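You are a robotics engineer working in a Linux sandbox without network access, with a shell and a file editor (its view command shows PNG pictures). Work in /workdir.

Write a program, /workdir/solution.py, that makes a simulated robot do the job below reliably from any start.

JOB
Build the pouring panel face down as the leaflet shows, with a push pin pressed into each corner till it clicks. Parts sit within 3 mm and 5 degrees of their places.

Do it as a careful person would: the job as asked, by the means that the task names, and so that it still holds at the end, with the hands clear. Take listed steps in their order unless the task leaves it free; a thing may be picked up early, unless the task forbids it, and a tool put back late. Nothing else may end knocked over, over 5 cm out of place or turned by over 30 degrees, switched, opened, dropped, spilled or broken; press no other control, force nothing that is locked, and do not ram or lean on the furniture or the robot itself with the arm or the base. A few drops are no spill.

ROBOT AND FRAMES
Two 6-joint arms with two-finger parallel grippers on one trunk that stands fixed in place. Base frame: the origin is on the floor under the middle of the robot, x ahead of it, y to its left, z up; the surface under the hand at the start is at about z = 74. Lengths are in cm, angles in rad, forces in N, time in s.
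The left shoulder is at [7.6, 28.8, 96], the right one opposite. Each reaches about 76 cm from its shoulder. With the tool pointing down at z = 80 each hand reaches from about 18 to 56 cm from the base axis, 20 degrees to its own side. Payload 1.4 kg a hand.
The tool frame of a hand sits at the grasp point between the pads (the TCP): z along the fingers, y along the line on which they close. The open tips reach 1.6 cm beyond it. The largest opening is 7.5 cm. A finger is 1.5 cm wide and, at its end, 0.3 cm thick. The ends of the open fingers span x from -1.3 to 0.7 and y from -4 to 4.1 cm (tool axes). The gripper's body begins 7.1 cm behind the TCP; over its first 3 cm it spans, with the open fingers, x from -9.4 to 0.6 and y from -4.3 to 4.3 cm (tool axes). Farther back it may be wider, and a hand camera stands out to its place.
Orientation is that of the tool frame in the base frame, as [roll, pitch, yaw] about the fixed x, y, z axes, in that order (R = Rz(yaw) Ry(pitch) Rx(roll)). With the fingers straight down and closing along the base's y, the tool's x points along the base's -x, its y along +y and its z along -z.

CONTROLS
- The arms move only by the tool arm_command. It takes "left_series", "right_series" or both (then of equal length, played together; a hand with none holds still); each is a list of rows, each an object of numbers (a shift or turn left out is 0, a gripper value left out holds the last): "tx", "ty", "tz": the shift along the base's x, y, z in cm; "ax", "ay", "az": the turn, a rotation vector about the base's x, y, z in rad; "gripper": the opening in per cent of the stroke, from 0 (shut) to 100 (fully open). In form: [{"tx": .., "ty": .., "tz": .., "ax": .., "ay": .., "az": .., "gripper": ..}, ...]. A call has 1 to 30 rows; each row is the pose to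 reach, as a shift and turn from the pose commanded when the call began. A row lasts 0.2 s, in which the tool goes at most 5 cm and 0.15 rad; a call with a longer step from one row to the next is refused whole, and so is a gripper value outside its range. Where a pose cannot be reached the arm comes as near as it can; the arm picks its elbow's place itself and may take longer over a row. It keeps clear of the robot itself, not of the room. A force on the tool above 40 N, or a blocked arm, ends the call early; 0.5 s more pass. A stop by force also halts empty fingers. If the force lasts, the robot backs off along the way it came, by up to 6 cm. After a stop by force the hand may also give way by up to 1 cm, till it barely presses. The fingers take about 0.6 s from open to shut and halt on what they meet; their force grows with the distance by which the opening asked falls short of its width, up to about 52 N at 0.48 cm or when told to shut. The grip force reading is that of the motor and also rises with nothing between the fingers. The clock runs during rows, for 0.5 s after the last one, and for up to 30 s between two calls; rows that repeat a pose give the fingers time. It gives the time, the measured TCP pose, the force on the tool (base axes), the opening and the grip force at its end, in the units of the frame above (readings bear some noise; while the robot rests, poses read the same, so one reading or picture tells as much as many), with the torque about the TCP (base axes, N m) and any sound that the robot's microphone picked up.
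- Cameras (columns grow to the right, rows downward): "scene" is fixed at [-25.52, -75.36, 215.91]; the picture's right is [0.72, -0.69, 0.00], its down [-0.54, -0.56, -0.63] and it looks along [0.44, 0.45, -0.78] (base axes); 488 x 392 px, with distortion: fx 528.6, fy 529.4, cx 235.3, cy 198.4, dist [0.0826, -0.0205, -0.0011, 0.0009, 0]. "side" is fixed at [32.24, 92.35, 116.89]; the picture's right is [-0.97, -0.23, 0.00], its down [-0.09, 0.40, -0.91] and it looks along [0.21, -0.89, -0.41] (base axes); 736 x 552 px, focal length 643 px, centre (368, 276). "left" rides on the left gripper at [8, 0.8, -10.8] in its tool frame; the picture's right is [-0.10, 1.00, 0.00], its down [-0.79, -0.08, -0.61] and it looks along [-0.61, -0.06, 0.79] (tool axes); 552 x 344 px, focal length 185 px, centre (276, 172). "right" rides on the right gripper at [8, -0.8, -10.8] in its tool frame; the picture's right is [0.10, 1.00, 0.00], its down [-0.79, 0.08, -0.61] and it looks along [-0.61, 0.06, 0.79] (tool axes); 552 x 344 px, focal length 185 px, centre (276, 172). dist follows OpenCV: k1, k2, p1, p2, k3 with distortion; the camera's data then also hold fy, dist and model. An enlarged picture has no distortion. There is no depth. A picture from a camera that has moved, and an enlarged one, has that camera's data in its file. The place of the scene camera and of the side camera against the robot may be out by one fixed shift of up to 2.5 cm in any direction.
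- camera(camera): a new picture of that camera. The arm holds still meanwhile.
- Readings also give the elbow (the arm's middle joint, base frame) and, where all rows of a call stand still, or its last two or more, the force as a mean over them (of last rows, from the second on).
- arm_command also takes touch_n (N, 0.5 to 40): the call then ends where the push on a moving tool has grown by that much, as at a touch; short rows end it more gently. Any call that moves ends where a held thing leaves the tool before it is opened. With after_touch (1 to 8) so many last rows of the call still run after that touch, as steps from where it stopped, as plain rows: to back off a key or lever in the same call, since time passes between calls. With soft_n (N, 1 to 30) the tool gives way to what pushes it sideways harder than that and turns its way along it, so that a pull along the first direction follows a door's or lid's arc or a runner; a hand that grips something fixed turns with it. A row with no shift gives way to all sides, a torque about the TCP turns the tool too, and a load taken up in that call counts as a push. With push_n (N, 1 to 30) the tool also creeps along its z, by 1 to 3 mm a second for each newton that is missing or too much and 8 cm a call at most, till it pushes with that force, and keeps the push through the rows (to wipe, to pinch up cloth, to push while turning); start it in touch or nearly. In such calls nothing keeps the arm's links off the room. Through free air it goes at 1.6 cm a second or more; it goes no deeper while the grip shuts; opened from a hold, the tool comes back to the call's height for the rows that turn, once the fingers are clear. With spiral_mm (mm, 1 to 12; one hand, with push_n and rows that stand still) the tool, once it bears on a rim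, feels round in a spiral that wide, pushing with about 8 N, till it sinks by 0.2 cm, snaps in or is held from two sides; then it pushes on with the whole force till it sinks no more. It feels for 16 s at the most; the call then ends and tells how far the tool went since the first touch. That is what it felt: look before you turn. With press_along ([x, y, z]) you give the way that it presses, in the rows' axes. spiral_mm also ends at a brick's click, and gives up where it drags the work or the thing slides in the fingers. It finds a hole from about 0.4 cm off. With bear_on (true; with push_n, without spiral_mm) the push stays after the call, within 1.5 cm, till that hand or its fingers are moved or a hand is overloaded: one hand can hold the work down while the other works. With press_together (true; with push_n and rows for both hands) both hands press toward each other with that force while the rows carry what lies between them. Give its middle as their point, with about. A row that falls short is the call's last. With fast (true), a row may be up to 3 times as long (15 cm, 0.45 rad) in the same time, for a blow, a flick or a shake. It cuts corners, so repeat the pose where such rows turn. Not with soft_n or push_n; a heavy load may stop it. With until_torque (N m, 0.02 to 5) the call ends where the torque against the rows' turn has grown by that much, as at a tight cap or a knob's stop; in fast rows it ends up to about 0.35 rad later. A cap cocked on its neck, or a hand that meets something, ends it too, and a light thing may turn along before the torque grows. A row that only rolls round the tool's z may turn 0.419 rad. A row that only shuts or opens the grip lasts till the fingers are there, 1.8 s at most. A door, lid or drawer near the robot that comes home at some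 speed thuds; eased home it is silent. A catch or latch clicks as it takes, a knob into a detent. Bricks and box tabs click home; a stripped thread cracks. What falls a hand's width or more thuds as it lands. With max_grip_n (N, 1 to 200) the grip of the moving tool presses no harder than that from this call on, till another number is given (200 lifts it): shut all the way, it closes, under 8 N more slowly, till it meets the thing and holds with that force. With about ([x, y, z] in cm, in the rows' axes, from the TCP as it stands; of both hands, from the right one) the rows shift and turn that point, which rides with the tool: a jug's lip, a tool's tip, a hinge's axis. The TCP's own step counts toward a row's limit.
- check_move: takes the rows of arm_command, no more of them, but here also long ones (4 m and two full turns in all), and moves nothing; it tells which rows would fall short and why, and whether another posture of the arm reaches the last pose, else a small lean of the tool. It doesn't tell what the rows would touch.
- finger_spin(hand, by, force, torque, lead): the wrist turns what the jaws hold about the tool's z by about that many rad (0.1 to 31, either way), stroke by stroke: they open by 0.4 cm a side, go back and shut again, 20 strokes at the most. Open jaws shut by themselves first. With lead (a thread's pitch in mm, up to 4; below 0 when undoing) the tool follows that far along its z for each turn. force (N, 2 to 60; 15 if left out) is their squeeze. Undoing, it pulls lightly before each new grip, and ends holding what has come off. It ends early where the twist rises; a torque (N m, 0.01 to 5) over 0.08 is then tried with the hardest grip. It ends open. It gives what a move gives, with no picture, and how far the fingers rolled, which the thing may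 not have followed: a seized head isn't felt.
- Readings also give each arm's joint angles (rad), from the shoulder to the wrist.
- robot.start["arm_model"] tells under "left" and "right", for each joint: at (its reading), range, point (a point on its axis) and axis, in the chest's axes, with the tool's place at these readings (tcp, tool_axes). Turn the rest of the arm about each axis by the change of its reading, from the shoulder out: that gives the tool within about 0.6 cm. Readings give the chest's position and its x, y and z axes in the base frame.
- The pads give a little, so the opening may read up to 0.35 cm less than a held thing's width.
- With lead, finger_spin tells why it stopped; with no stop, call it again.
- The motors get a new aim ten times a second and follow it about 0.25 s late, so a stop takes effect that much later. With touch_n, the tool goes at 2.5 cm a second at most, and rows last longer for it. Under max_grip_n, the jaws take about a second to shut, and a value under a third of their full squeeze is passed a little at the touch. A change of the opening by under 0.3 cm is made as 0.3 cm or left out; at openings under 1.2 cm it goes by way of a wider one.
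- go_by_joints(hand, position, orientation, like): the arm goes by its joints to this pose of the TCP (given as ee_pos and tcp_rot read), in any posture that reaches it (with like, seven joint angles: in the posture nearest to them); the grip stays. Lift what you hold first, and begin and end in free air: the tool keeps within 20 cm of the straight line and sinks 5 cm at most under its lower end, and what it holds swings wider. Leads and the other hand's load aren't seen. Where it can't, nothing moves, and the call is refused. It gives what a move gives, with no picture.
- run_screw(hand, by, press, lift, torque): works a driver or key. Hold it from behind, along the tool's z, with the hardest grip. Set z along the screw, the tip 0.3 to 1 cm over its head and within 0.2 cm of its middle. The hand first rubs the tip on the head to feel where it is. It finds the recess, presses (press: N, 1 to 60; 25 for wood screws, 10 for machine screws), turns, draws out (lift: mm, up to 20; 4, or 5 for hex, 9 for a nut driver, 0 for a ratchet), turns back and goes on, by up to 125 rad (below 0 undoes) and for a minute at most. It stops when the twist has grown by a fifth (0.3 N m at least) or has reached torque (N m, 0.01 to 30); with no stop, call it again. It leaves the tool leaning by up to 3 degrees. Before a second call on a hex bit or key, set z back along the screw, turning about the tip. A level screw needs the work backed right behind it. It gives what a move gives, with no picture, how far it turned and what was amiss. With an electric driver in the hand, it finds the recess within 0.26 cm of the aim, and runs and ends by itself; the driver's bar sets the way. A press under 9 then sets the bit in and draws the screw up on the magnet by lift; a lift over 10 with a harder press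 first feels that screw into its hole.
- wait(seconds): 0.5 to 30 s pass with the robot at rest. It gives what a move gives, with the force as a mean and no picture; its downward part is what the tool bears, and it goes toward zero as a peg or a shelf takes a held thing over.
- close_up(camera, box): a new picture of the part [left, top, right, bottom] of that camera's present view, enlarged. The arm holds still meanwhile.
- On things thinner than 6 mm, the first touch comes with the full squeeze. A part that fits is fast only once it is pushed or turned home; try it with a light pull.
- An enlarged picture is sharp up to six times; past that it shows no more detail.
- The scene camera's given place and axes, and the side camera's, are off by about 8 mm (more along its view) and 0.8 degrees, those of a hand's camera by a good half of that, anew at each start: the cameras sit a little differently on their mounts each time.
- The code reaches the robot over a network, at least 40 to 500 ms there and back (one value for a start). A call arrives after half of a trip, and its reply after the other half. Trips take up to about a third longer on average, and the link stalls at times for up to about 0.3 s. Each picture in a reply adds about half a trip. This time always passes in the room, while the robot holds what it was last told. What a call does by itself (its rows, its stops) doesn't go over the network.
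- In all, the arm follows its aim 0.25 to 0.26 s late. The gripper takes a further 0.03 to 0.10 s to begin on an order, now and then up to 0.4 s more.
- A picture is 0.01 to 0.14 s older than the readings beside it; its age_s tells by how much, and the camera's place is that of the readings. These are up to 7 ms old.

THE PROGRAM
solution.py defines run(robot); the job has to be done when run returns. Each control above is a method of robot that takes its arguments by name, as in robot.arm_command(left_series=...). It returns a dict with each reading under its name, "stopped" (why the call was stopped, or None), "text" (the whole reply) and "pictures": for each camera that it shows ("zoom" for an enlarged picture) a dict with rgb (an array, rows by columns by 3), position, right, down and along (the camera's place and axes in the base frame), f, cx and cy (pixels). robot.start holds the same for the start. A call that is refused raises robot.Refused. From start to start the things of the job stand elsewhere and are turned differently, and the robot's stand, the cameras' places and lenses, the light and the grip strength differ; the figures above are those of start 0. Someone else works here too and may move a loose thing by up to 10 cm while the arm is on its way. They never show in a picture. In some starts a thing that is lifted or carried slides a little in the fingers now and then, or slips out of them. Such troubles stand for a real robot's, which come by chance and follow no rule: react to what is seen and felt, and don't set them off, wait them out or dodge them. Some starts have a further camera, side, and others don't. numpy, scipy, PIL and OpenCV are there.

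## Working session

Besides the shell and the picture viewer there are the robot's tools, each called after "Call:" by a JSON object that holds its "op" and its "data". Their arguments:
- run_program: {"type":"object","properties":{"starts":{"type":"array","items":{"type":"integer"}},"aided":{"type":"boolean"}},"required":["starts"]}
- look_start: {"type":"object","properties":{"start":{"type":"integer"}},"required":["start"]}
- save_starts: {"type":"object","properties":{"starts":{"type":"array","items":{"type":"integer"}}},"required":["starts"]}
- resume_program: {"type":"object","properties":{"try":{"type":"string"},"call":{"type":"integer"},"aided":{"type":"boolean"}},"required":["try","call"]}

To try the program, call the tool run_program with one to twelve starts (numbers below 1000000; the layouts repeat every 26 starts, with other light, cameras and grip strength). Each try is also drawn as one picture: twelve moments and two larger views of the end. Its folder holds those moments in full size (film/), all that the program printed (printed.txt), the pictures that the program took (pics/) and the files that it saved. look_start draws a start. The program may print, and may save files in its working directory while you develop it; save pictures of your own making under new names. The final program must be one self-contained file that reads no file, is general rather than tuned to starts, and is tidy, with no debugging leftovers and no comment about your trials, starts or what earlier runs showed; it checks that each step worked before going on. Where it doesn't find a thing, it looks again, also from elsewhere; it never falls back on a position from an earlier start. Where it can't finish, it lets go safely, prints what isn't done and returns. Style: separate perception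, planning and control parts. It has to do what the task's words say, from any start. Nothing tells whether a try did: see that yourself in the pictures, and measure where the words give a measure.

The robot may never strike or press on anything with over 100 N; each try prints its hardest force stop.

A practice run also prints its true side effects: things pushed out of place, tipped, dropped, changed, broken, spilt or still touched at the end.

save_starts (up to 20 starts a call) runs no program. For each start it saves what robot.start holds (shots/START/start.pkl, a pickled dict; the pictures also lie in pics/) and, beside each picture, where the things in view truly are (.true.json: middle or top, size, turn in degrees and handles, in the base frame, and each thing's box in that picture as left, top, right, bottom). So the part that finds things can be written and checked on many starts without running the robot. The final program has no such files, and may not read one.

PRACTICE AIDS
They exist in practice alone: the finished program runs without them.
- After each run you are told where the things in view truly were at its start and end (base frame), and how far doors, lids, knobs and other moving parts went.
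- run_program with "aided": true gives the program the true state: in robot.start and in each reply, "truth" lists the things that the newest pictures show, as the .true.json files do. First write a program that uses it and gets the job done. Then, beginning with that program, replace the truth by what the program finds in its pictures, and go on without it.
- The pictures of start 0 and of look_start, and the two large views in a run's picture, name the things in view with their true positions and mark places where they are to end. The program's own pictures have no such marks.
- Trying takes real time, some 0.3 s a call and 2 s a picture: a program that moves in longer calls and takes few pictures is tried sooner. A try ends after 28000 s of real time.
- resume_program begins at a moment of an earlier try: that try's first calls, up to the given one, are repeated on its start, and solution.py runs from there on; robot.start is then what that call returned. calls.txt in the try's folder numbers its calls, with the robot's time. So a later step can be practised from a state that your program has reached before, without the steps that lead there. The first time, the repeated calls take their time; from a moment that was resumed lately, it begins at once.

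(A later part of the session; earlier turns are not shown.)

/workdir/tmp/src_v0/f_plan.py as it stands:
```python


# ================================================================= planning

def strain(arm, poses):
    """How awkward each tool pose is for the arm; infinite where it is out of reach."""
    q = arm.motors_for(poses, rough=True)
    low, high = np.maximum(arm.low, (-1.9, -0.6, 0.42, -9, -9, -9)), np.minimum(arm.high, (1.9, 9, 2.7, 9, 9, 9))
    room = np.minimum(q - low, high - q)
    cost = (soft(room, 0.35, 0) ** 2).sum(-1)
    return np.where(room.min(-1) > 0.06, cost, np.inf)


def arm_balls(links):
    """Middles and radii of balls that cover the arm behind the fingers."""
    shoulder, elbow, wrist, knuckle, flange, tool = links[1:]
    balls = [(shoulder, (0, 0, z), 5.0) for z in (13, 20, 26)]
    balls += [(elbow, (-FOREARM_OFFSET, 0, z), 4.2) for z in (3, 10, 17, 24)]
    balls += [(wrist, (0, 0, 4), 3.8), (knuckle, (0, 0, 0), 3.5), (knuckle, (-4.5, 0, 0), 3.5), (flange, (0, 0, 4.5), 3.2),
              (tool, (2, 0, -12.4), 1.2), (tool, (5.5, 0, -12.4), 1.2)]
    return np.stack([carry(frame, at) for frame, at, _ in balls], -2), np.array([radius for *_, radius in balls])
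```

```bash
cd /workdir; wc -l src/*.py; cat src/f_plan.py
```

```text
   130 src/a_base.py
   344 src/b_shapes.py
   290 src/c_fit.py
   207 src/d_find.py
   162 src/e_kinematics.py
   389 src/f_plan.py
   189 src/g_control.py
   151 src/h_survey.py
   259 src/i_skills.py
   109 src/j_job.py
  2230 total


# ================================================================= planning

def strain(arm, q):
    """How awkward each set of joint angles is; infinite where the arm can't take it."""
    low, high = np.maximum(arm.low, (-1.9, -0.6, 0.36, -9, -9, -9)), np.minimum(arm.high, (1.9, 9, 2.7, 9, 9, 9))
    room = np.minimum(q - low, high - q)
    return np.where(room.min(-1) > 0.06, (soft(room, 0.35, 0) ** 2).sum(-1), np.inf)


def outline(hand, gap=None):
    """Points all over the hand and its load, in the tool frame."""
    points = hand_shape(round(hand.gap if gap is None else gap, 1), hand.arm.side).skin
    return points if hand.load is None else np.vstack([points, carry(hand.load.local, hand.load.shape.skin)])


def route(scene, hand, goal, gap=None):
    """Joint angles to pass through on a clear way to the goal, or None."""
    arm, points = hand.arm, outline(hand, gap)

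    def room(tool):
        return scene.clearance(carry(tool, points), hand.load)

    def drawn_back(q, back, up):
        pose = arm.frames(q)[-1]
        return arm.bounded(arm.solve(shifted(pose, up * UP - back * unit((pose[:3, 3] - arm.root) * (1, 1, 0)))))

    def clear(path):
        tools = arm.tool(np.vstack([np.linspace(a, b, 60) for a, b in zip(path, path[1:])]))
        steps = step_between(tools[:-1], tools[1:])
        gone = np.r_[0, np.cumsum(norm(steps[:, :3]) + 15 * norm(steps[:, 3:]))]
        margins = np.minimum(1.3, np.minimum(first + 0.3 * gone, last + 0.3 * (gone[-1] - gone)) - 0.6)
        samples = np.random.default_rng(0).permutation(np.unique(gone // 1.5, return_index=True)[1])
        return all(room(tools[k]) > margins[k] for k in samples)

    first, last = room(arm.tool(hand.q)), room(arm.tool(goal))
    for back, up in ((0, 0), (0, 4), (0, 8), (6, 8), (-6, 10), (12, 12), (0, 18), (16, 18)):
        path = [hand.q, drawn_back(hand.q, back, up), drawn_back(goal, back, up), goal] if up else [hand.q, goal]
        if clear(path):
            return path[1:]
    return None


class Lookouts:
    """Poses all over one arm's range from which its camera can look at the table."""

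    def __init__(self, hand):
        self.hand = hand
        draw = functools.partial(np.random.default_rng(0).uniform, size=4000)
        heading, out = hand.arm.side * draw(-0.8, 1.3), draw(20, 56)
        at = np.c_[hand.arm.root[:2] + out[:, None] * np.c_[np.cos(heading), np.sin(heading)], draw(82, 110)]
        tools = tool_pose(at, heading + draw(-2, 2), draw(-38, 55) * DEG) @ make_pose(rot_x(draw(-0.25, 0.25)))
        q = hand.arm.solve(tools)
        self.q = q[strain(hand.arm, q) < 0.6]

    def sight(self, points):
        """How well each point is seen from each lookout, from 0 to 1."""
        lens = View(self.hand.lens, self.hand.camera())
        free = cv2.dilate(lens.cover(self.hand.in_view(lens.camera)), np.ones((13, 13))) == 0
        free[:8] = free[-8:] = free[:, :8] = free[:, -8:] = False
        cameras = self.hand.arm.tool(self.q) @ self.hand.arm.mount()
        local = carry(inverse(cameras), points)
        pixels = local[..., :2] / np.maximum(local[..., 2:], 1e-3) * lens.focal + lens.centre
        column, row = np.moveaxis(np.clip(pixels, 0, lens.size - 1).astype(int), -1, 0)
        far = norm(local)
        steep = (cameras[:, None, 2, 3] - points[:, 2]) / far
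        return free[row, column] * soft(steep, 0.42, 0.72) * soft(far, 75, 42)

    def best(self, scene, merit):
        """The best lookout that the arm has a clear way to: its index and that way."""
        points = outline(self.hand)
        for k in np.argsort(-merit)[:np.sum(merit > 0)]:
            if scene.clearance(carry(self.hand.arm.tool(self.q[k]), points), self.hand.load) > 1.5:
                path = route(scene, self.hand, self.q[k])
                if path is not None:
                    return k, path
        raise Trouble('there is no place to look from')


HOVER = 5.5
RELAY_COST = 2.5
EASY = 3.5      # the most that taking a part should cost
PRESS_POINT = np.array([-0.1, 0, 0.42])
PRESS_FORCE = 26.0


class Grasp:
    """A tool pose in a part's frame, the opening to come with, and whether it will do for mounting the part."""

    def __init__(self, pose, opening, cost, final=True):
        self.pose, self.opening, self.cost, self.final = pose, opening, cost, final


def pads_on(point, yaw, lean, depth):
    """The tool pose whose pads hold a point, with the lowest corner of their tips that far below it."""
    rot = tool_pose((0, 0, 0), yaw, lean)[:3, :3]
    tip, inward = rot @ (0.14, 0, FINGER_TIP), rot @ (-0.2, 0, -0.98)
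    lowest = min((rot @ (x, 0, FINGER_TIP))[2] for x in (0.73, -0.45))
    return make_pose(rot, point - tip - inward * (lowest + depth - tip[2]) / inward[2])


def bar_grasps(shape):
    """To mount a bar it is held near one end, so that the camera sees that end's hole and its dowel."""
    hole = shape.bounds[1][0] - BAR_HALF_WIDTH
    return [Grasp(flat_pose(0, 0, 0, flip) @ pads_on((along - hole, 0, 1.0), 0, lean * DEG, 0.7), 4.2,
                  (lean - 8) ** 2 / 2500 + {6: 0.0, 7.5: 0.6}.get(along, 0.1), along < 8)
            for flip in (0, np.pi) for along in (4.5, 6, 7.5, hole) for lean in range(-25, 46, 10)]


def block_grasps():
    """The plate lies on the bars at the end, so to mount it the pads take it over its foot, and only just."""
    holds = [(side, 0.7, 0.35) for side in range(4)] + [(side, -1.9, 0.6) for side in range(2)]
    return [Grasp(pads_on((along * (1 - side % 2), along * (side % 2), 1.65), side * np.pi / 2, lean * DEG, depth),
                  FULL_GAP, (lean - 5) ** 2 / 2500 + 0.5 * (along < 0), along > 0)
            for side, along, depth in holds for lean in range(-25, 46, 10)]


def pin_grasps():
    """A lying pin is taken by its head, with the tool leaning so far that it can then hold the pin upright."""
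    pin = lying_pin(0, 0, 0, 0)
    final = {(0, -38): 0.1, (0, -35): 0.0, (0, -30): 0.2, (180, 45): 12.0}
    ways = {(yaw, lean): (lean - 5) ** 2 / 5000 for yaw in (0, 180) for lean in range(-25, 46, 10)} | final
    return [Grasp(inverse(pin) @ pads_on(carry(pin, PIN_HEAD), yaw * DEG, lean * DEG, 0.75), 3.5, cost,
                  (yaw, lean) in final) for (yaw, lean), cost in ways.items()]


GRASPS = {LONG_BAR: bar_grasps(LONG_BAR), SHORT_BAR: bar_grasps(SHORT_BAR), BLOCK: block_grasps(), PIN: pin_grasps()}
WIDTHS = {LONG_BAR: 2 * BAR_HALF_WIDTH, SHORT_BAR: 2 * BAR_HALF_WIDTH, BLOCK: 2 * BLOCK_HALF, PIN: 2.0}

# For each seat, in the panel's frame, the poses that are equally right there.
SEATS = {LONG_BAR: [flat_pose(x, 0, 0, np.array([-0.5, 0.5]) * np.pi) for x in DOWELS[:2, 0]],
         SHORT_BAR: [flat_pose(0, y, 0, np.array([0, np.pi])) for y in DOWELS[1:3, 1]],
         BLOCK: [flat_pose(*DOWELS[k], DOWEL_HEIGHT, np.array([np.pi + k * np.pi / 2])) @ make_pose(at=-BLOCK_HOLE)
                 for k in range(4)],
         PIN: [flat_pose(x, y, DOWEL_HEIGHT, np.arange(0, 360, 10) * DEG) for x, y in DOWELS]}


def free_seats(scene, shape):
    taken = [part.local[:3, 3] for part in scene.parts(shape) if part.base is scene.panel]
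    return [seat for seat in SEATS[shape] if all(norm(seat[0, :3, 3] - place) > 3 for place in taken)]


def backed(tool, by):
    """The tool pose drawn up by so much, within the plane of its pads."""
    across = tool[..., :3, 1]
    return shifted(tool, by * unit(UP - across * across[..., 2:]))


def hand_fits(scene, arm, tool, opening, *ignored):
    """Whether the open hand is clear there and on its way down; the tips may come down to a surface."""
    skin = hand_shape(opening, arm.side).skin
    tips = skin[:, 2] > -1.25
    return all(scene.clearance(carry(backed(tool, up), skin[~tips]), *ignored) > 0.55
               and scene.clearance(carry(backed(tool, up + 0.55), skin[tips]), *ignored) > 0.25
               for up in (0, 1.5, 3.5))


def leeway(part):
    """Poses a little off a part's own, for which a grasp still takes it, and what they cost."""
    if part.shape is PIN:
        roll, turn = grid((0, -7, 7, -14, 14, -21, 21, -28, 28), (0, -9, 9, -18, 18))
        about, rot = PIN_HEAD, rot_x(turn * DEG) @ rot_z(roll * DEG)
        cost, lift = np.abs(roll) / 14 + np.abs(turn) / 15, 0.024 * np.abs(roll)
    elif part.shape is BLOCK:
        turn = np.array([0, -8, 8, -15, 15])
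        about, rot, cost, lift = np.zeros(3), rot_z(turn * DEG), np.abs(turn) / 12, 0 * turn
    else:
        roll = np.array([0, -6, 6, -12, 12])
        about, rot, cost, lift = UP, rot_x(roll * DEG), np.abs(roll) / 10, 0.035 * np.abs(roll)
    return raised(part.pose @ make_pose(rot, about) @ make_pose(at=-about), lift), cost


def relay_spots(scene, part):
    """Poses in which a part might be laid down: between the other things, where the table surely is."""
    x, y = grid(np.arange(20, 68, 3.5), np.arange(-50, 62, 3.5))
    places = np.c_[x, y, np.full(len(x), TABLE_Z)]
    places[:, 2] = scene.level(places, part)
    hull = ConvexHull(scene.extent).equations
    inside = (places[:, :2] @ hull[:, :2].T + hull[:, 2]).max(1) < -2.5
    flat = (places[:, 2] < TABLE_Z + 0.05) | (np.abs(places[:, 2] - scene.panel.pose[2, 3]) < 0.05)
    x, y, level = places[inside & flat].T
    spot, yaw = grid(np.arange(len(x)), np.arange(0, 360, 24) * DEG)
    return level_pose(part.shape, x[spot], y[spot], level[spot], yaw)


def spot_is_free(scene, part, pose):
    """Whether a part would have level room all round at a pose."""
    around = np.arange(8) * np.pi / 4
    points = carry(pose, part.shape.skin[::9])[:, None] + 1.8 * np.c_[np.cos(around), np.sin(around), 0 * around]
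    return np.ptp(scene.level(np.vstack(points), part)) < 0.1


def rake_poses(bar, grip, part, way):
    """Poses of a bar that is held at grip, with its other end low behind a part; and what each costs."""
    end = -np.sign(grip[0, 3])
    side, slope, roll, beyond = grid((-1, 1), np.arange(0, 19, 6) * DEG, np.arange(-40, 41, 10) * DEG, (3.2, 1.5))
    rot = rot_z(np.arctan2(way[1], way[0]) + side * np.pi / 2) @ rot_y(end * slope) @ rot_x(roll)
    behind = ((part.middle - part.corners()) @ way).max() + BAR_HALF_WIDTH + 1.4
    blade = np.outer(end * (bar.shape.bounds[1][0] - beyond), (1, 0, 0)) + UP
    poses = make_pose(rot, part.middle - behind * way) @ make_pose(at=-blade)
    lowest = carry(poses, np.vstack(bar.shape.corners))[..., 2].min(1)
    return raised(poses, TABLE_Z + 0.45 - lowest), 2 * slope + 1.5 * np.abs(roll) - 0.6 * beyond


def way_room(scene, things, shift, *ignored):
    """How near the things come to others, up to 3 cm, at six places on their way and one past its end."""
    skin = np.vstack([carry(thing.pose, thing.shape.skin[::3]) for thing in things])
    others = scene.without(*things, *ignored)
    return np.array([min(thing.clearance(skin + share * shift, 3.0) for thing in others) for share in np.arange(7) / 5])


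Move = collections.namedtuple('Move', 'cost part hand grasp take put seat')
Stroke = collections.namedtuple('Stroke', 'part start shift')


class Planner:
    """Finds the cheapest way for a part to a seat, laying it down to take it anew up to twice on the way."""

    def __init__(self, scene, hands):
        self.scene, self.hands = scene, hands
        self.failures = {hand: [] for hand in hands}     # tool poses

    @contextlib.contextmanager
    def attempt(self, hand, tool):
        """Remembers where a hand was working if the enclosed step fails."""
        self.failures[hand].append(tool)
        yield
        self.failures[hand].pop()

    def effort(self, hand, tools):
        """The strain of working at each tool pose and of coming to it; more where a step has failed before."""
        arm = hand.arm
        cost = np.maximum(*(strain(arm, arm.motors_for(backed(tools, by), rough=True)) for by in (0, HOVER)))
        for failed in self.failures[hand]:
            cost += 2 * np.exp(-((tools - failed) ** 2 * (2, 2, 2, 0.1)).sum((-1, -2)))
        return cost

    def plan(self, part, seats, relays=2):
        """The first move of that way, or None."""
        scene = self.scene
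        pairs = [(hand, grasp) for hand in self.hands for grasp in GRASPS[part.shape]]
        starts, start_cost = leeway(part)
        held = part.base in self.hands
        if held:
            pairs.append((part.base, Grasp(inverse(part.local), pairs[0][1].opening, 0.0, self.can_mount(part))))
            starts, start_cost = starts[:1], start_cost[:1]
        seats = np.vstack(seats)
        goals = scene.panel.pose @ seats
        poses = np.vstack([starts, goals] + [relay_spots(scene, part)] * (relays > 0))
        begin, end, spots = np.split(np.arange(len(poses)), np.cumsum([len(starts), len(goals)]))
        cost = np.array([self.effort(hand, poses @ grasp.pose) + grasp.cost / 2 for hand, grasp in pairs])
        cost[:, begin] += start_cost
        cost[:, end] += 0.1 * (PANEL_HALF[0] - (goals - scene.panel.pose)[:, 0, 3])
        cost[:, spots] += 0.004 * norm(poses[spots, :2, 3] - scene.panel.pose[:2, 3])
        cost[np.ix_([not grasp.final for _, grasp in pairs], end)] = np.inf
        if held:
            cost[:, 0] = np.r_[np.full(len(pairs) - 1, np.inf), 0]
        checked = {(len(pairs) - 1, 0)} if held else set()
        for _ in range(1500):
            total, chain = self.cheapest(cost, begin, end, spots, relays)
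            if not np.isfinite(total):
                return None
            for pair, pose in [step for step in chain if step not in checked]:
                hand, grasp = pairs[pair]
                if pose >= len(starts) + len(goals) and not spot_is_free(scene, part, poses[pose]):
                    cost[:, pose] = np.inf
                elif not hand_fits(scene, hand.arm, poses[pose] @ grasp.pose, grasp.opening, part):
                    cost[pair, pose] = np.inf
                else:
                    checked.add((pair, pose))
                    continue
                break
            else:
                (pair, first), (_, second) = chain[:2]
                hand, grasp = pairs[pair]
                seat = seats[second - len(starts)] if len(chain) == 2 else None
                return Move(total, part, hand, grasp, poses[first] @ grasp.pose, poses[second], seat)
        return None

    @staticmethod
    def can_mount(part):
        """Whether a part is held much as by one of the grasps for mounting it."""
        steps = step_between(inverse(part.local), np.array([grasp.pose for grasp in GRASPS[part.shape] if grasp.final]))
        return bool(np.any((norm(steps[:, :3]) < 1.6) & (norm(steps[:, 3:]) < 0.45)))

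    @staticmethod
    def cheapest(cost, begin, end, spots, relays):
        """The cheapest chain of (pair, pose) through the table of costs, and its total."""
        arrive, leave, between = cost[:, begin].min(1), cost[:, end].min(1), cost[:, spots]
        layers, totals = [], [arrive + leave]
        for _ in range(relays):
            laid = arrive[:, None] + between
            taken = laid.min(0) + RELAY_COST + between
            layers.append((laid, taken))
            arrive = taken.min(1)
            totals.append(arrive + leave)
        count, pair = np.unravel_index(np.argmin(totals), np.shape(totals))
        chain = [(pair, end[cost[pair, end].argmin()])]
        for laid, taken in reversed(layers[:count]):
            spot = taken[pair].argmin()
            chain.append((pair, spots[spot]))
            pair = laid[:, spot].argmin()
            chain.append((pair, spots[spot]))
        chain.append((pair, begin[cost[pair, begin].argmin()]))
        return np.min(totals), chain[::-1]

    def next_move(self, parts, seats):
        """The cheapest first move of any of these parts."""
        for relays in (0, 2):
            moves = [move for move in (self.plan(part, seats, relays) for part in parts) if move]
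            if moves and (relays or min(move.cost for move in moves) < 2 * RELAY_COST):
                return min(moves, key=lambda move: move.cost)
        return None

    def press_pose(self, pin, busy):
        """The hand and the tool pose to press a standing pin home: pads on its head, tips over its flange."""
        yaw, lean = grid(np.arange(0, 360, 10) * DEG, np.arange(0, 36, 5) * DEG)
        tools = tool_pose(pin.pose[:3, 3] + 1.85 * UP, yaw, lean) @ make_pose(at=-PRESS_POINT)
        options = []
        for hand in self.hands:
            costs = self.effort(hand, tools) + lean + 0.7 * (hand is not busy)
            for k in np.flatnonzero(np.isfinite(costs)):
                q = hand.arm.motors_for(tools[k])
                lag = hand.arm.lag_for(q, -PRESS_FORCE * UP, PRESS_POINT)
                options.append((costs[k] + strain(hand.arm, q + lag) + 40 * lag[3:] @ lag[3:], hand, tools[k]))
        for cost, hand, tool in sorted(options, key=lambda option: option[0]):
            if np.isfinite(cost) and hand_fits(self.scene, hand.arm, tool, 4.0, pin):
                return hand, tool
        raise Trouble('no hand can press a pin')

    def takes(self, part, grasps, *ignored):
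        """The clear ways to take a part with these grasps, the cheapest first."""
        starts, start_cost = leeway(part)
        options = []
        for hand, grasp in itertools.product(self.hands, grasps):
            tools = starts @ grasp.pose
            costs = self.effort(hand, tools) + start_cost + grasp.cost / 2
            options += [Move(costs[k], part, hand, grasp, tools[k], part.pose, None) for k in np.flatnonzero(costs < EASY)]
        return (move for move in sorted(options, key=lambda move: move.cost)
                if hand_fits(self.scene, move.hand.arm, move.take, move.grasp.opening, part, *ignored))

    def stranded(self):
        """The loose parts that no hand could take, even with the others out of the way."""
        lying = [part for shape in PARTS for part in self.scene.loose(shape)]
        return [part for part in lying if part.base is None and not any(self.takes(part, GRASPS[part.shape], *lying))]

    def stroke(self, hand, bar, grip, part):
        """How a bar that is held at grip can rake a part to a better place, or None."""
        scene, options = self.scene, []
        for yaw, length in itertools.product(np.arange(0, 360, 12) * DEG, (3, 6, 9, 12)):
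            shift = length * rot_z(yaw)[:, 0]
            far = [max(min(norm((place - other.arm.root)[:2]) for other in self.hands), 61)
                   for place in (part.middle, part.middle + shift)]
            room = way_room(scene, [part], shift, bar)
            gain = far[0] - far[1] + 0.8 * (room[5] - room[0])
            if gain > 1 and room.min() > min(room[0], 0.8) - 0.1:
                poses, costs = rake_poses(bar, grip, part, unit(shift))
                costs += self.effort(hand, poses @ grip) + self.effort(hand, shifted(poses, shift) @ grip) + 0.1 * length - gain
                options += [(costs[k], Stroke(part, poses[k], shift)) for k in np.flatnonzero(np.isfinite(costs))]
        fingers = carry(grip, hand_shape(2 * BAR_HALF_WIDTH, hand.arm.side).skin[::2])
        points = np.vstack([bar.shape.skin, fingers - 0.3 * UP])
        for _, stroke in sorted(options, key=lambda option: option[0])[:1500]:
            poses = shifted(stroke.start, np.linspace(stroke.shift, 0 * stroke.shift, 7))
            if all(scene.clearance(carry(pose, points), bar, part) > 0.44 for pose in poses):
                return stroke
        return None

    def take_rake(self, bars, parts):
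        """The move that takes one of these bars so that it can rake one of those parts, or None."""
        tried = set()
        for bar in bars:
            for move in self.takes(bar, [grasp for grasp in GRASPS[bar.shape] if abs(grasp.pose[0, 3]) > 4]):
                if (move.hand, move.grasp) not in tried:
                    tried.add((move.hand, move.grasp))
                    if any(self.stroke(move.hand, bar, move.grasp.pose, part) for part in parts if part is not bar):
                        return move
        return None

    def panel_pull(self):
        """The shift that the panel needs for its far long bar to be put on with ease, as far as there is room."""
        scene = self.scene
        grasps = np.array([grasp.pose for grasp in GRASPS[LONG_BAR] if grasp.final])
        tools = np.vstack([scene.panel.pose @ seat @ grasps for seat in SEATS[LONG_BAR][0]])
        for length in (0, 1.5, 3, 4.5):
            shift = np.array([-length, 0, 0])
            if min(self.effort(hand, shifted(tools, shift)).min() for hand in self.hands) < 0.5:
                break
        return shift
```

```bash
cd /workdir; cat src/i_skills.py src/j_job.py
```

```text
# Heights above its seat: at which a part meets its dowel, below which it is on it, and at which it comes to rest.
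Heights = collections.namedtuple('Heights', 'entry on rest')
HEIGHTS = {LONG_BAR: Heights(DOWEL_HEIGHT, 1.2, 0.0), SHORT_BAR: Heights(DOWEL_HEIGHT - BAR_HEIGHT / 2, 0.8, 0.0),
           BLOCK: Heights(BLOCK_PLATE, 0.38, 0.0), PIN: Heights(NEEDLE, 1.06, 0.85)}
PANEL_DOUBT = spread(0.3, 0.012, 0.15, 0.004)


def mating_points(shape):
    """The points of a part that have to meet the dowels."""
    if shape is PIN:
        return np.array([[0, 0, -NEEDLE]])
    return np.array([middle for middle, *_ in shape.rings[1::2]])


class Worker:
    """The things that a hand can do with a part; each raises Trouble where it doesn't come off."""

    def __init__(self, robot):
        self.robot, self.scene = robot, robot.scene

    def hover(self, hand, tool, gap=None):
        self.robot.use(hand)
        self.robot.go(hand, hand.arm.motors_for(backed(tool, HOVER)), gap)

    def lose(self, part):
        self.scene.forget(part)
        raise Trouble(f'a {part.shape.name} is not where it was')

    def confirm(self, hand, part, turns=(0,)):
        """Measures a lying part anew, trying it also turned by these angles."""
        middle = make_pose(at=part.middle)
        groups = [[Body(part.shape, middle @ make_pose(rot_z((turn + more) * DEG)) @ inverse(middle) @ part.pose)
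                   for more in ((-16, -8, 0, 8, 16) if part.shape is PIN and len(turns) > 1 else (0,))] for turn in turns]
        view = hand.look(part.corners(), margin=1.5)
        body, score = best_match(view, self.scene.without(part), groups, 1.2)
        DEBUG('log', f'  confirm {score:.2f} moved {step_between(part.pose, body.pose).round(2)}')
        if score < LIKELY - 0.1:
            self.lose(part)
        part.pose = body.pose

    def fit_load(self, hand, views, free, guesses=()):
        """Fits the held part as it was gripped, as otherwise guessed, and as if it had slid; keeps the best fit."""
        part, pads = hand.load, hand.pose @ make_pose(at=UP)
        fitted = [part] + self.scene.assembly() * bool(free)
        firm = (0.12, 0.12, 0.1), (0.006, 0.001, 0.015)
        if part.shape is PIN:
            firm = ((0.15, 0.15, 0.15), (0.1, 0.05, 0.1)) if guesses else ((0.08, 0.08, 0.08), (0.04, 0.03, 0.04))
        slid = (0.6, 0.15, 0.6), (0.04, 0.25, 0.04)
        before, results = {thing: thing.pose for thing in free}, []
        for local, doubt in [(local, firm) for local in (hand.gripped, *guesses)] + [(hand.gripped, slid)]:
            part.local = local
            for thing, pose in before.items():
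                thing.pose = pose
            fit = align(views, self.scene.things, free | {part: spread_in(pads, *doubt, part.pose)},
                        2.0 if doubt is slid else 0.8, fitted)
            results.append((fit.support(part)[0] - 0.1 * (doubt is slid), doubt, fit, [t.pose for t in fit.things]))
        _, doubt, fit, poses = max(results, key=lambda result: result[0])
        for thing, pose in zip(fit.things, poses):
            thing.pose = pose
        DEBUG('view', views[0], fitted, self.scene.things, f'load {fit.support(part)[0]:.2f} {fit.support()[0]:.2f}')
        DEBUG('log', f'  load {"/".join(f"{r[2].support(part)[0]:.2f}" for r in results)} all {fit.support()[0]:.2f} gap {hand.gap} slip {step_between(hand.gripped, part.local).round(2)} ' + ''.join(f'panel {step_between(p, t.pose)[:3].round(2)}' for t, p in before.items()))
        if fit.support(part)[0] < 0.35:
            part.local = hand.gripped
            raise Trouble(f'the {part.shape.name} is not to be seen in the fingers')
        if guesses or doubt is slid:
            hand.gripped = part.local

    def check_load(self, hand, guesses=()):
        self.fit_load(hand, [hand.look(hand.load.corners(), margin=2.0)], {}, guesses)

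    def pick(self, move):
        hand, part = move.hand, move.part
        grasp = inverse(part.pose) @ move.take
        self.hover(hand, move.take, move.grasp.opening)
        self.confirm(hand, part, {PIN: (0, 180), BLOCK: (0, 90, 180, 270)}.get(part.shape, (0,)))
        change = step_between(move.take, part.pose @ grasp)
        if norm(change[:3]) > 1.0 or norm(change[3:]) > 0.15:
            return
        hand.slide(backed(part.pose @ grasp, 2.6))
        self.confirm(hand, part)
        take = part.pose @ grasp
        hand.slide(backed(take, 2.2))
        hand.settle(backed(take, 2.2), within=0.25, depth=0.4)
        if hand.creep(take) > 0.6:
            raise Trouble(f'the fingers do not get down to the {part.shape.name}')
        hand.settle(take, within=0.15, tries=5, depth=0.12)
        hand.grip(0)
        DEBUG('log', f'  grip {hand.gap} miss {hand.miss(take, hand.TIPS)[0].round(2)}')
        if not -0.7 < hand.gap - WIDTHS[part.shape] < 0.5:
            hand.grip(move.grasp.opening)
            raise Trouble(f'the fingers have not got the {part.shape.name}')
        squared = Body(part.shape, take @ inverse(move.grasp.pose))
        below = (part.middle - squared.middle) * UP
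        across = (hand.miss(take, UP) - below) @ take[:3, 1] * take[:3, 1]
        as_lain = inverse(hand.pose) @ shifted(rolled(part.pose, squared.pose[:3, 1]), across)
        part.pose = shifted(squared.pose, below + across)
        hand.hold(part)
        hand.withdraw()
        self.check_load(hand, [as_lain if part.shape is PIN else part.local])

    def rake(self, hand, stroke):
        """Draws a part along with the free end of the bar in the hand; the part has to be found anew afterwards."""
        bar = hand.load
        self.hover(hand, raised(stroke.start, 1.0) @ inverse(bar.local))
        self.check_load(hand)
        tool = stroke.start @ inverse(bar.local)
        ends = carry(bar.local, mating_points(bar.shape))
        end = ends[[norm(ends).argmax()]]
        hand.slide(raised(tool, 2.5))
        hand.creep(tool, end)
        DEBUG('stage', hand, stroke, 'touch')
        hand.creep(shifted(tool, stroke.shift), end)
        DEBUG('stage', hand, stroke, 'drawn')
        hand.slide(shifted(tool, stroke.shift - unit(stroke.shift) + 0.5 * UP))
        hand.withdraw()
        stroke.part.pose = shifted(stroke.part.pose, stroke.shift)
        self.scene.forget(stroke.part)

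    def lay_down(self, move):
        hand, part = move.hand, move.part
        self.hover(hand, move.put @ inverse(part.local))
        self.check_load(hand)
        tool = move.put @ inverse(part.local)
        hand.slide(backed(tool, 1.0))
        hand.creep(tool)
        hand.relax()
        hand.release(move.grasp.opening)
        hand.withdraw()
        part.pose = move.put

    def seat_views(self, hand, part, seat, wide=True):
        """A close picture of a part and its nearer dowel and, for a bar or if wide, one of the whole panel."""
        panel, marks = self.scene.panel, mating_points(part.shape)
        mark = marks[norm(carry(part.pose, marks) - hand.camera().pose[:3, 3]).argmin()]
        small = part.shape in (PIN, BLOCK)
        near = carry(part.pose, mark), carry(panel.pose @ seat, mark), part.corners() if small else hand.pose[:3, 3]
        view = hand.look(np.vstack(near), margin=2.0)
        return [view, hand.look(panel.corners(), view.camera)] if wide or not small else [view]

    def offset(self, part, seat):
        """How far a part's mating points and its middle are from their places."""
        points = np.vstack([mating_points(part.shape), np.mean(part.shape.bounds, 0)])
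        return carry(inverse(self.scene.panel.pose) @ part.pose, points) - carry(seat, points)

    def mount(self, move, pull):
        """Lines a part up over its dowels by eye, lowers it, and with it draws the panel along by pull.

        A block is first let down inside its corner.
        """
        hand, part, seat, panel = move.hand, move.part, move.seat, self.scene.panel
        entry, on, rest = HEIGHTS[part.shape]
        inward = -np.sign(seat[:3, 3]) * (1, 1, 0) * (part.shape is BLOCK)
        above = BLOCK_HEIGHT if part.shape is BLOCK else entry + 0.7

        def at(height, aside=0.0):
            return panel.pose @ shifted(seat, height * UP + aside) @ inverse(part.local), carry(part.local, marks)

        def sight(wide=False):
            self.fit_load(hand, self.seat_views(hand, part, seat, wide), {panel: PANEL_DOUBT})

        def goes_on(aside):
            for _ in range(3):
                if self.offset(part, seat)[:-1, 2].min() > entry + 0.03:
                    return False
                hand.creep(*at(rest - 0.2, aside))
                DEBUG('log', f'  down {self.offset(part, seat)[:-1].round(2).tolist()}')
                sight()
                off = self.offset(part, seat)[:-1]
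                DEBUG('log', f'  seen {off.round(2).tolist()}')
                if norm(off[:, :2]).max() > 0.25 or off[:, 2].max() < on:
                    return norm(off[:, :2]).max() <= 0.25
            return False

        marks = mating_points(part.shape)
        self.hover(hand, at(0)[0])
        sight(wide=True)
        for attempt in range(5):
            aside = 0.1 * rot_z(2.4 * attempt)[0] * (attempt > 1)
            hand.slide(at(above, 0.3 * inward)[0])
            hand.settle(*at(above, 0.3 * inward), within=0.2, tries=3, depth=0.3)
            sight()
            turn, way = hand.arm.steepest(*at(entry))
            lead = (0.3 * UP + 0.3 * way) @ panel.pose[:3, :3] * (part.shape is not BLOCK)
            hand.creep(*at(entry + 0.3, aside - lead + 0.3 * inward))
            hand.settle(*at(entry + 0.3, aside - lead - 0.03 * inward), way=way)
            DEBUG('log', f'  entry {(self.offset(part, seat)[:-1] + lead).round(2).tolist()} joint {np.abs(turn).argmax()} way {way.round(2)}')
            hand.plunge(turn, *at(entry - 0.3))
            DEBUG('log', f'  plunged {self.offset(part, seat)[:-1].round(2).tolist()}')
            if goes_on(aside) or (attempt and part.shape is BLOCK and norm(self.offset(part, seat)[0] * (3, 3, 1)) < 0.7):
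                break
            hand.withdraw(above - self.offset(part, seat)[:-1, 2].min())
        else:
            raise Trouble(f'the {part.shape.name} does not go on its dowel')
        hand.relax()
        if pull.any():
            before = hand.pose
            hand.creep(shifted(hand.pose, pull))
            hand.relax()
            panel.pose = shifted(panel.pose, hand.miss(before, UP) * (1, 1, 0))
        hand.release(move.grasp.opening)
        hand.withdraw()
        self.inspect(hand, part, seat, rest)

    def inspect(self, hand, part, seat, height):
        """Checks that a part sits at about that height above its seat, and measures it; else finds how it lies."""
        panel, things = self.scene.panel, self.scene.things
        part.ride_on(panel)
        part.local = raised(seat, height)
        views = self.seat_views(hand, part, seat)
        tip = part.pose @ make_pose(at=-NEEDLE * UP)
        seated = spread_in(tip, (0.04, 0.04, 0.3), (0.08, 0.08, 0.01), part.pose) if part.shape is PIN else lying(0.1, 0.01)
        for doubt, slack in ((seated, 0.8), (spread(0.3, 0.1, 0.6), 2.0)):
            part.local = raised(seat, height)
            fit = align(views, things, {panel: PANEL_DOUBT, part: doubt}, slack, self.scene.assembly())
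            off = self.offset(part, seat)[:-1]
            DEBUG('view', views[0], self.scene.assembly(), things, f'inspect {fit.support(part)[0]:.2f} {fit.support()[0]:.2f}')
            DEBUG('log', f'  inspect {fit.support(part)[0]:.2f} all {fit.support()[0]:.2f} off {off.round(2).tolist()} tilt {part.local[:2, 2].round(2)}')
            if fit.support(part)[0] > 0.5:
                break
        else:
            self.lose(part)
        aside, above = (0.5, NEEDLE + 0.3) if part.shape is PIN else (0.25, 0.3)
        if norm(off[:, :2]).max() > aside or off[:, 2].max() > above:
            part.ride_on(None)
            raise Trouble(f'a {part.shape.name} does not sit right')
        part.local = raised(seat, height)
        return off[:, 2].max()

    def press(self, pin, hand, tool):
        """Takes a standing pin by its head from above and pushes it home; between pushes it is left to right itself."""
        panel, rest = self.scene.panel, HEIGHTS[PIN].rest
        seat = raised(pin.local, -rest)
        grasp = inverse(pin.pose) @ tool
        DEBUG('log', f'  {hand.name} q {hand.arm.motors_for(tool).round(2)} lean {np.degrees(angle_between(tool[:3, 2], -UP)):.0f}')
        self.hover(hand, tool, 4.0)
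        self.inspect(hand, pin, seat, rest)
        home = panel.pose @ seat @ grasp
        hand.slide(raised(home, rest + 2.8))
        hand.settle(raised(home, rest + 2.8), within=0.2, depth=0.4)
        if hand.creep(raised(home, rest)) > 0.6:
            raise Trouble('the fingers do not get down to the pin')
        for attempt in range(5):
            aside = 0.15 * rot_z(2.1 * attempt)[0] * (attempt > 1)
            hand.settle(shifted(home, aside + UP * (0.6 if attempt else rest)), np.array([PRESS_POINT]))
            hand.grip(0)
            DEBUG('log', f'  grip {hand.gap} {hand.miss(home, PRESS_POINT).round(2)}')
            if abs(hand.gap - WIDTHS[PIN]) > 0.4:
                hand.grip(4.0)
                raise Trouble('the fingers have not got the pin to press it')
            snapped = hand.push_down(shifted(home, aside), PRESS_POINT, PRESS_FORCE if attempt else 8.0)
            hand.grip(4.0)
            if snapped:
                break
        hand.withdraw()
        if self.inspect(hand, pin, seat, 0.0 if snapped else rest) > 0.2 and not snapped:
            raise Trouble('a pin does not click')
        pin.local = seat


# ====================================================================== job

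class Job:
    """Works through the leaflet; each step is chosen by how things then stand."""

    STEPS = 40     # for each kind of part
    STROKES = 12

    def __init__(self, robot):
        self.scene = Scene()
        self.robot = Robot(robot, self.scene)
        self.survey = Survey(self.robot)
        self.planner = Planner(self.scene, self.robot.hands)
        self.worker = Worker(self.robot)
        self.strokes = 0

    def standing_pins(self):
        return [pin for pin in self.scene.parts(PIN) if pin.base is self.scene.panel and pin.local[2, 3] > DOWEL_HEIGHT + 0.1]

    def left_to_do(self, shape):
        return len(free_seats(self.scene, shape)) + len(self.standing_pins()) * (shape is PIN)

    def fetch(self, shape):
        """While there is a bar to rake with, takes a step toward bringing in parts that lie out of reach."""
        scene, planner = self.scene, self.planner
        parts = planner.stranded() if shape in BARS and self.strokes < self.STROKES else []
        hand = self.holder()
        if parts and not hand:
            move = planner.take_rake(scene.loose(shape), parts)
            if move:
                DEBUG('log', f'pick rake {move.hand.name} for {[p.middle.round() for p in parts]}')
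                with planner.attempt(move.hand, move.take):
                    self.worker.pick(move)
            return bool(move)
        for part in parts:
            stroke = planner.stroke(hand, hand.load, inverse(hand.load.local), part)
            if stroke:
                DEBUG('log', f'fetch {part.shape.name} {part.middle.round(1)} by {stroke.shift.round(1)} bar z {stroke.start[:3, 2].round(2)}')
                self.strokes += 1
                self.worker.rake(hand, stroke)
                return True
        return False

    def holder(self):
        return next((hand for hand in self.robot.hands if hand.load), None)

    def step(self, shape):
        scene, planner, worker, holder = self.scene, self.planner, self.worker, self.holder()
        panel = scene.panel
        panel.pose = flat_pose(*panel.pose[:2, 3], PANEL_Z, yaw_of(panel.pose))
        for kind in PARTS:
            if len(scene.parts(kind)) < PARTS[kind] and (kind in scene.last_seen or (kind is shape and not scene.loose(kind))):
                self.survey.search({kind: PARTS[kind]}, scene.last_seen.pop(kind, None))
        if self.standing_pins() and not holder:
            DEBUG('log', 'press')
            pin = self.standing_pins()[0]
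            hand, tool = planner.press_pose(pin, self.robot.out[-1])
            with planner.attempt(hand, tool):
                return worker.press(pin, hand, tool)
        if self.fetch(shape):
            return
        seats = free_seats(scene, shape)
        pull = planner.panel_pull() if shape is LONG_BAR and len(seats) == 2 else np.zeros(3)
        move = planner.next_move([holder.load] if holder else scene.loose(shape), seats[1:] if pull.any() else seats)
        if move is None:
            raise Trouble(f'there is no way for a {shape.name}')
        DEBUG('log', f'{"pick" if not holder else "lay" if move.seat is None else "mount"} {shape.name} {move.hand.name} cost {move.cost:.1f} from {move.part.middle.round()} to {move.put[:3, 3].round()} relay {move.seat is None} q {move.hand.arm.motors_for(move.put @ move.grasp.pose).round(2)} pull {pull[0]}')
        with planner.attempt(move.hand, move.put @ move.grasp.pose if holder else move.take):
            if not holder:
                worker.pick(move)
            elif move.seat is None:
                worker.lay_down(move)
            else:
                worker.mount(move, pull)

    def recover(self):
        """Notes a part that has left the fingers, and takes the hands clear."""
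        for hand in self.robot.out:
            part = hand.load
            if part and hand.gap < WIDTHS[part.shape] - 1:
                hand.release(FULL_GAP)
                self.scene.forget(part)
            if self.scene.clearance(carry(hand.pose, outline(hand)), hand.load) < 1.0:
                hand.withdraw()
            if hand.stopped:
                hand.resync()

    def build(self):
        for shape in PARTS:
            for _ in range(self.STEPS):
                if not self.left_to_do(shape):
                    break
                DEBUG('step', self)
                try:
                    self.step(shape)
                except Trouble as trouble:
                    DEBUG('log', f'TROUBLE {trouble}')
                    self.recover()
            else:
                return


def run(robot):
    job = Job(robot)
    job.survey.begin()
    job.build()
    job.robot.park()
```

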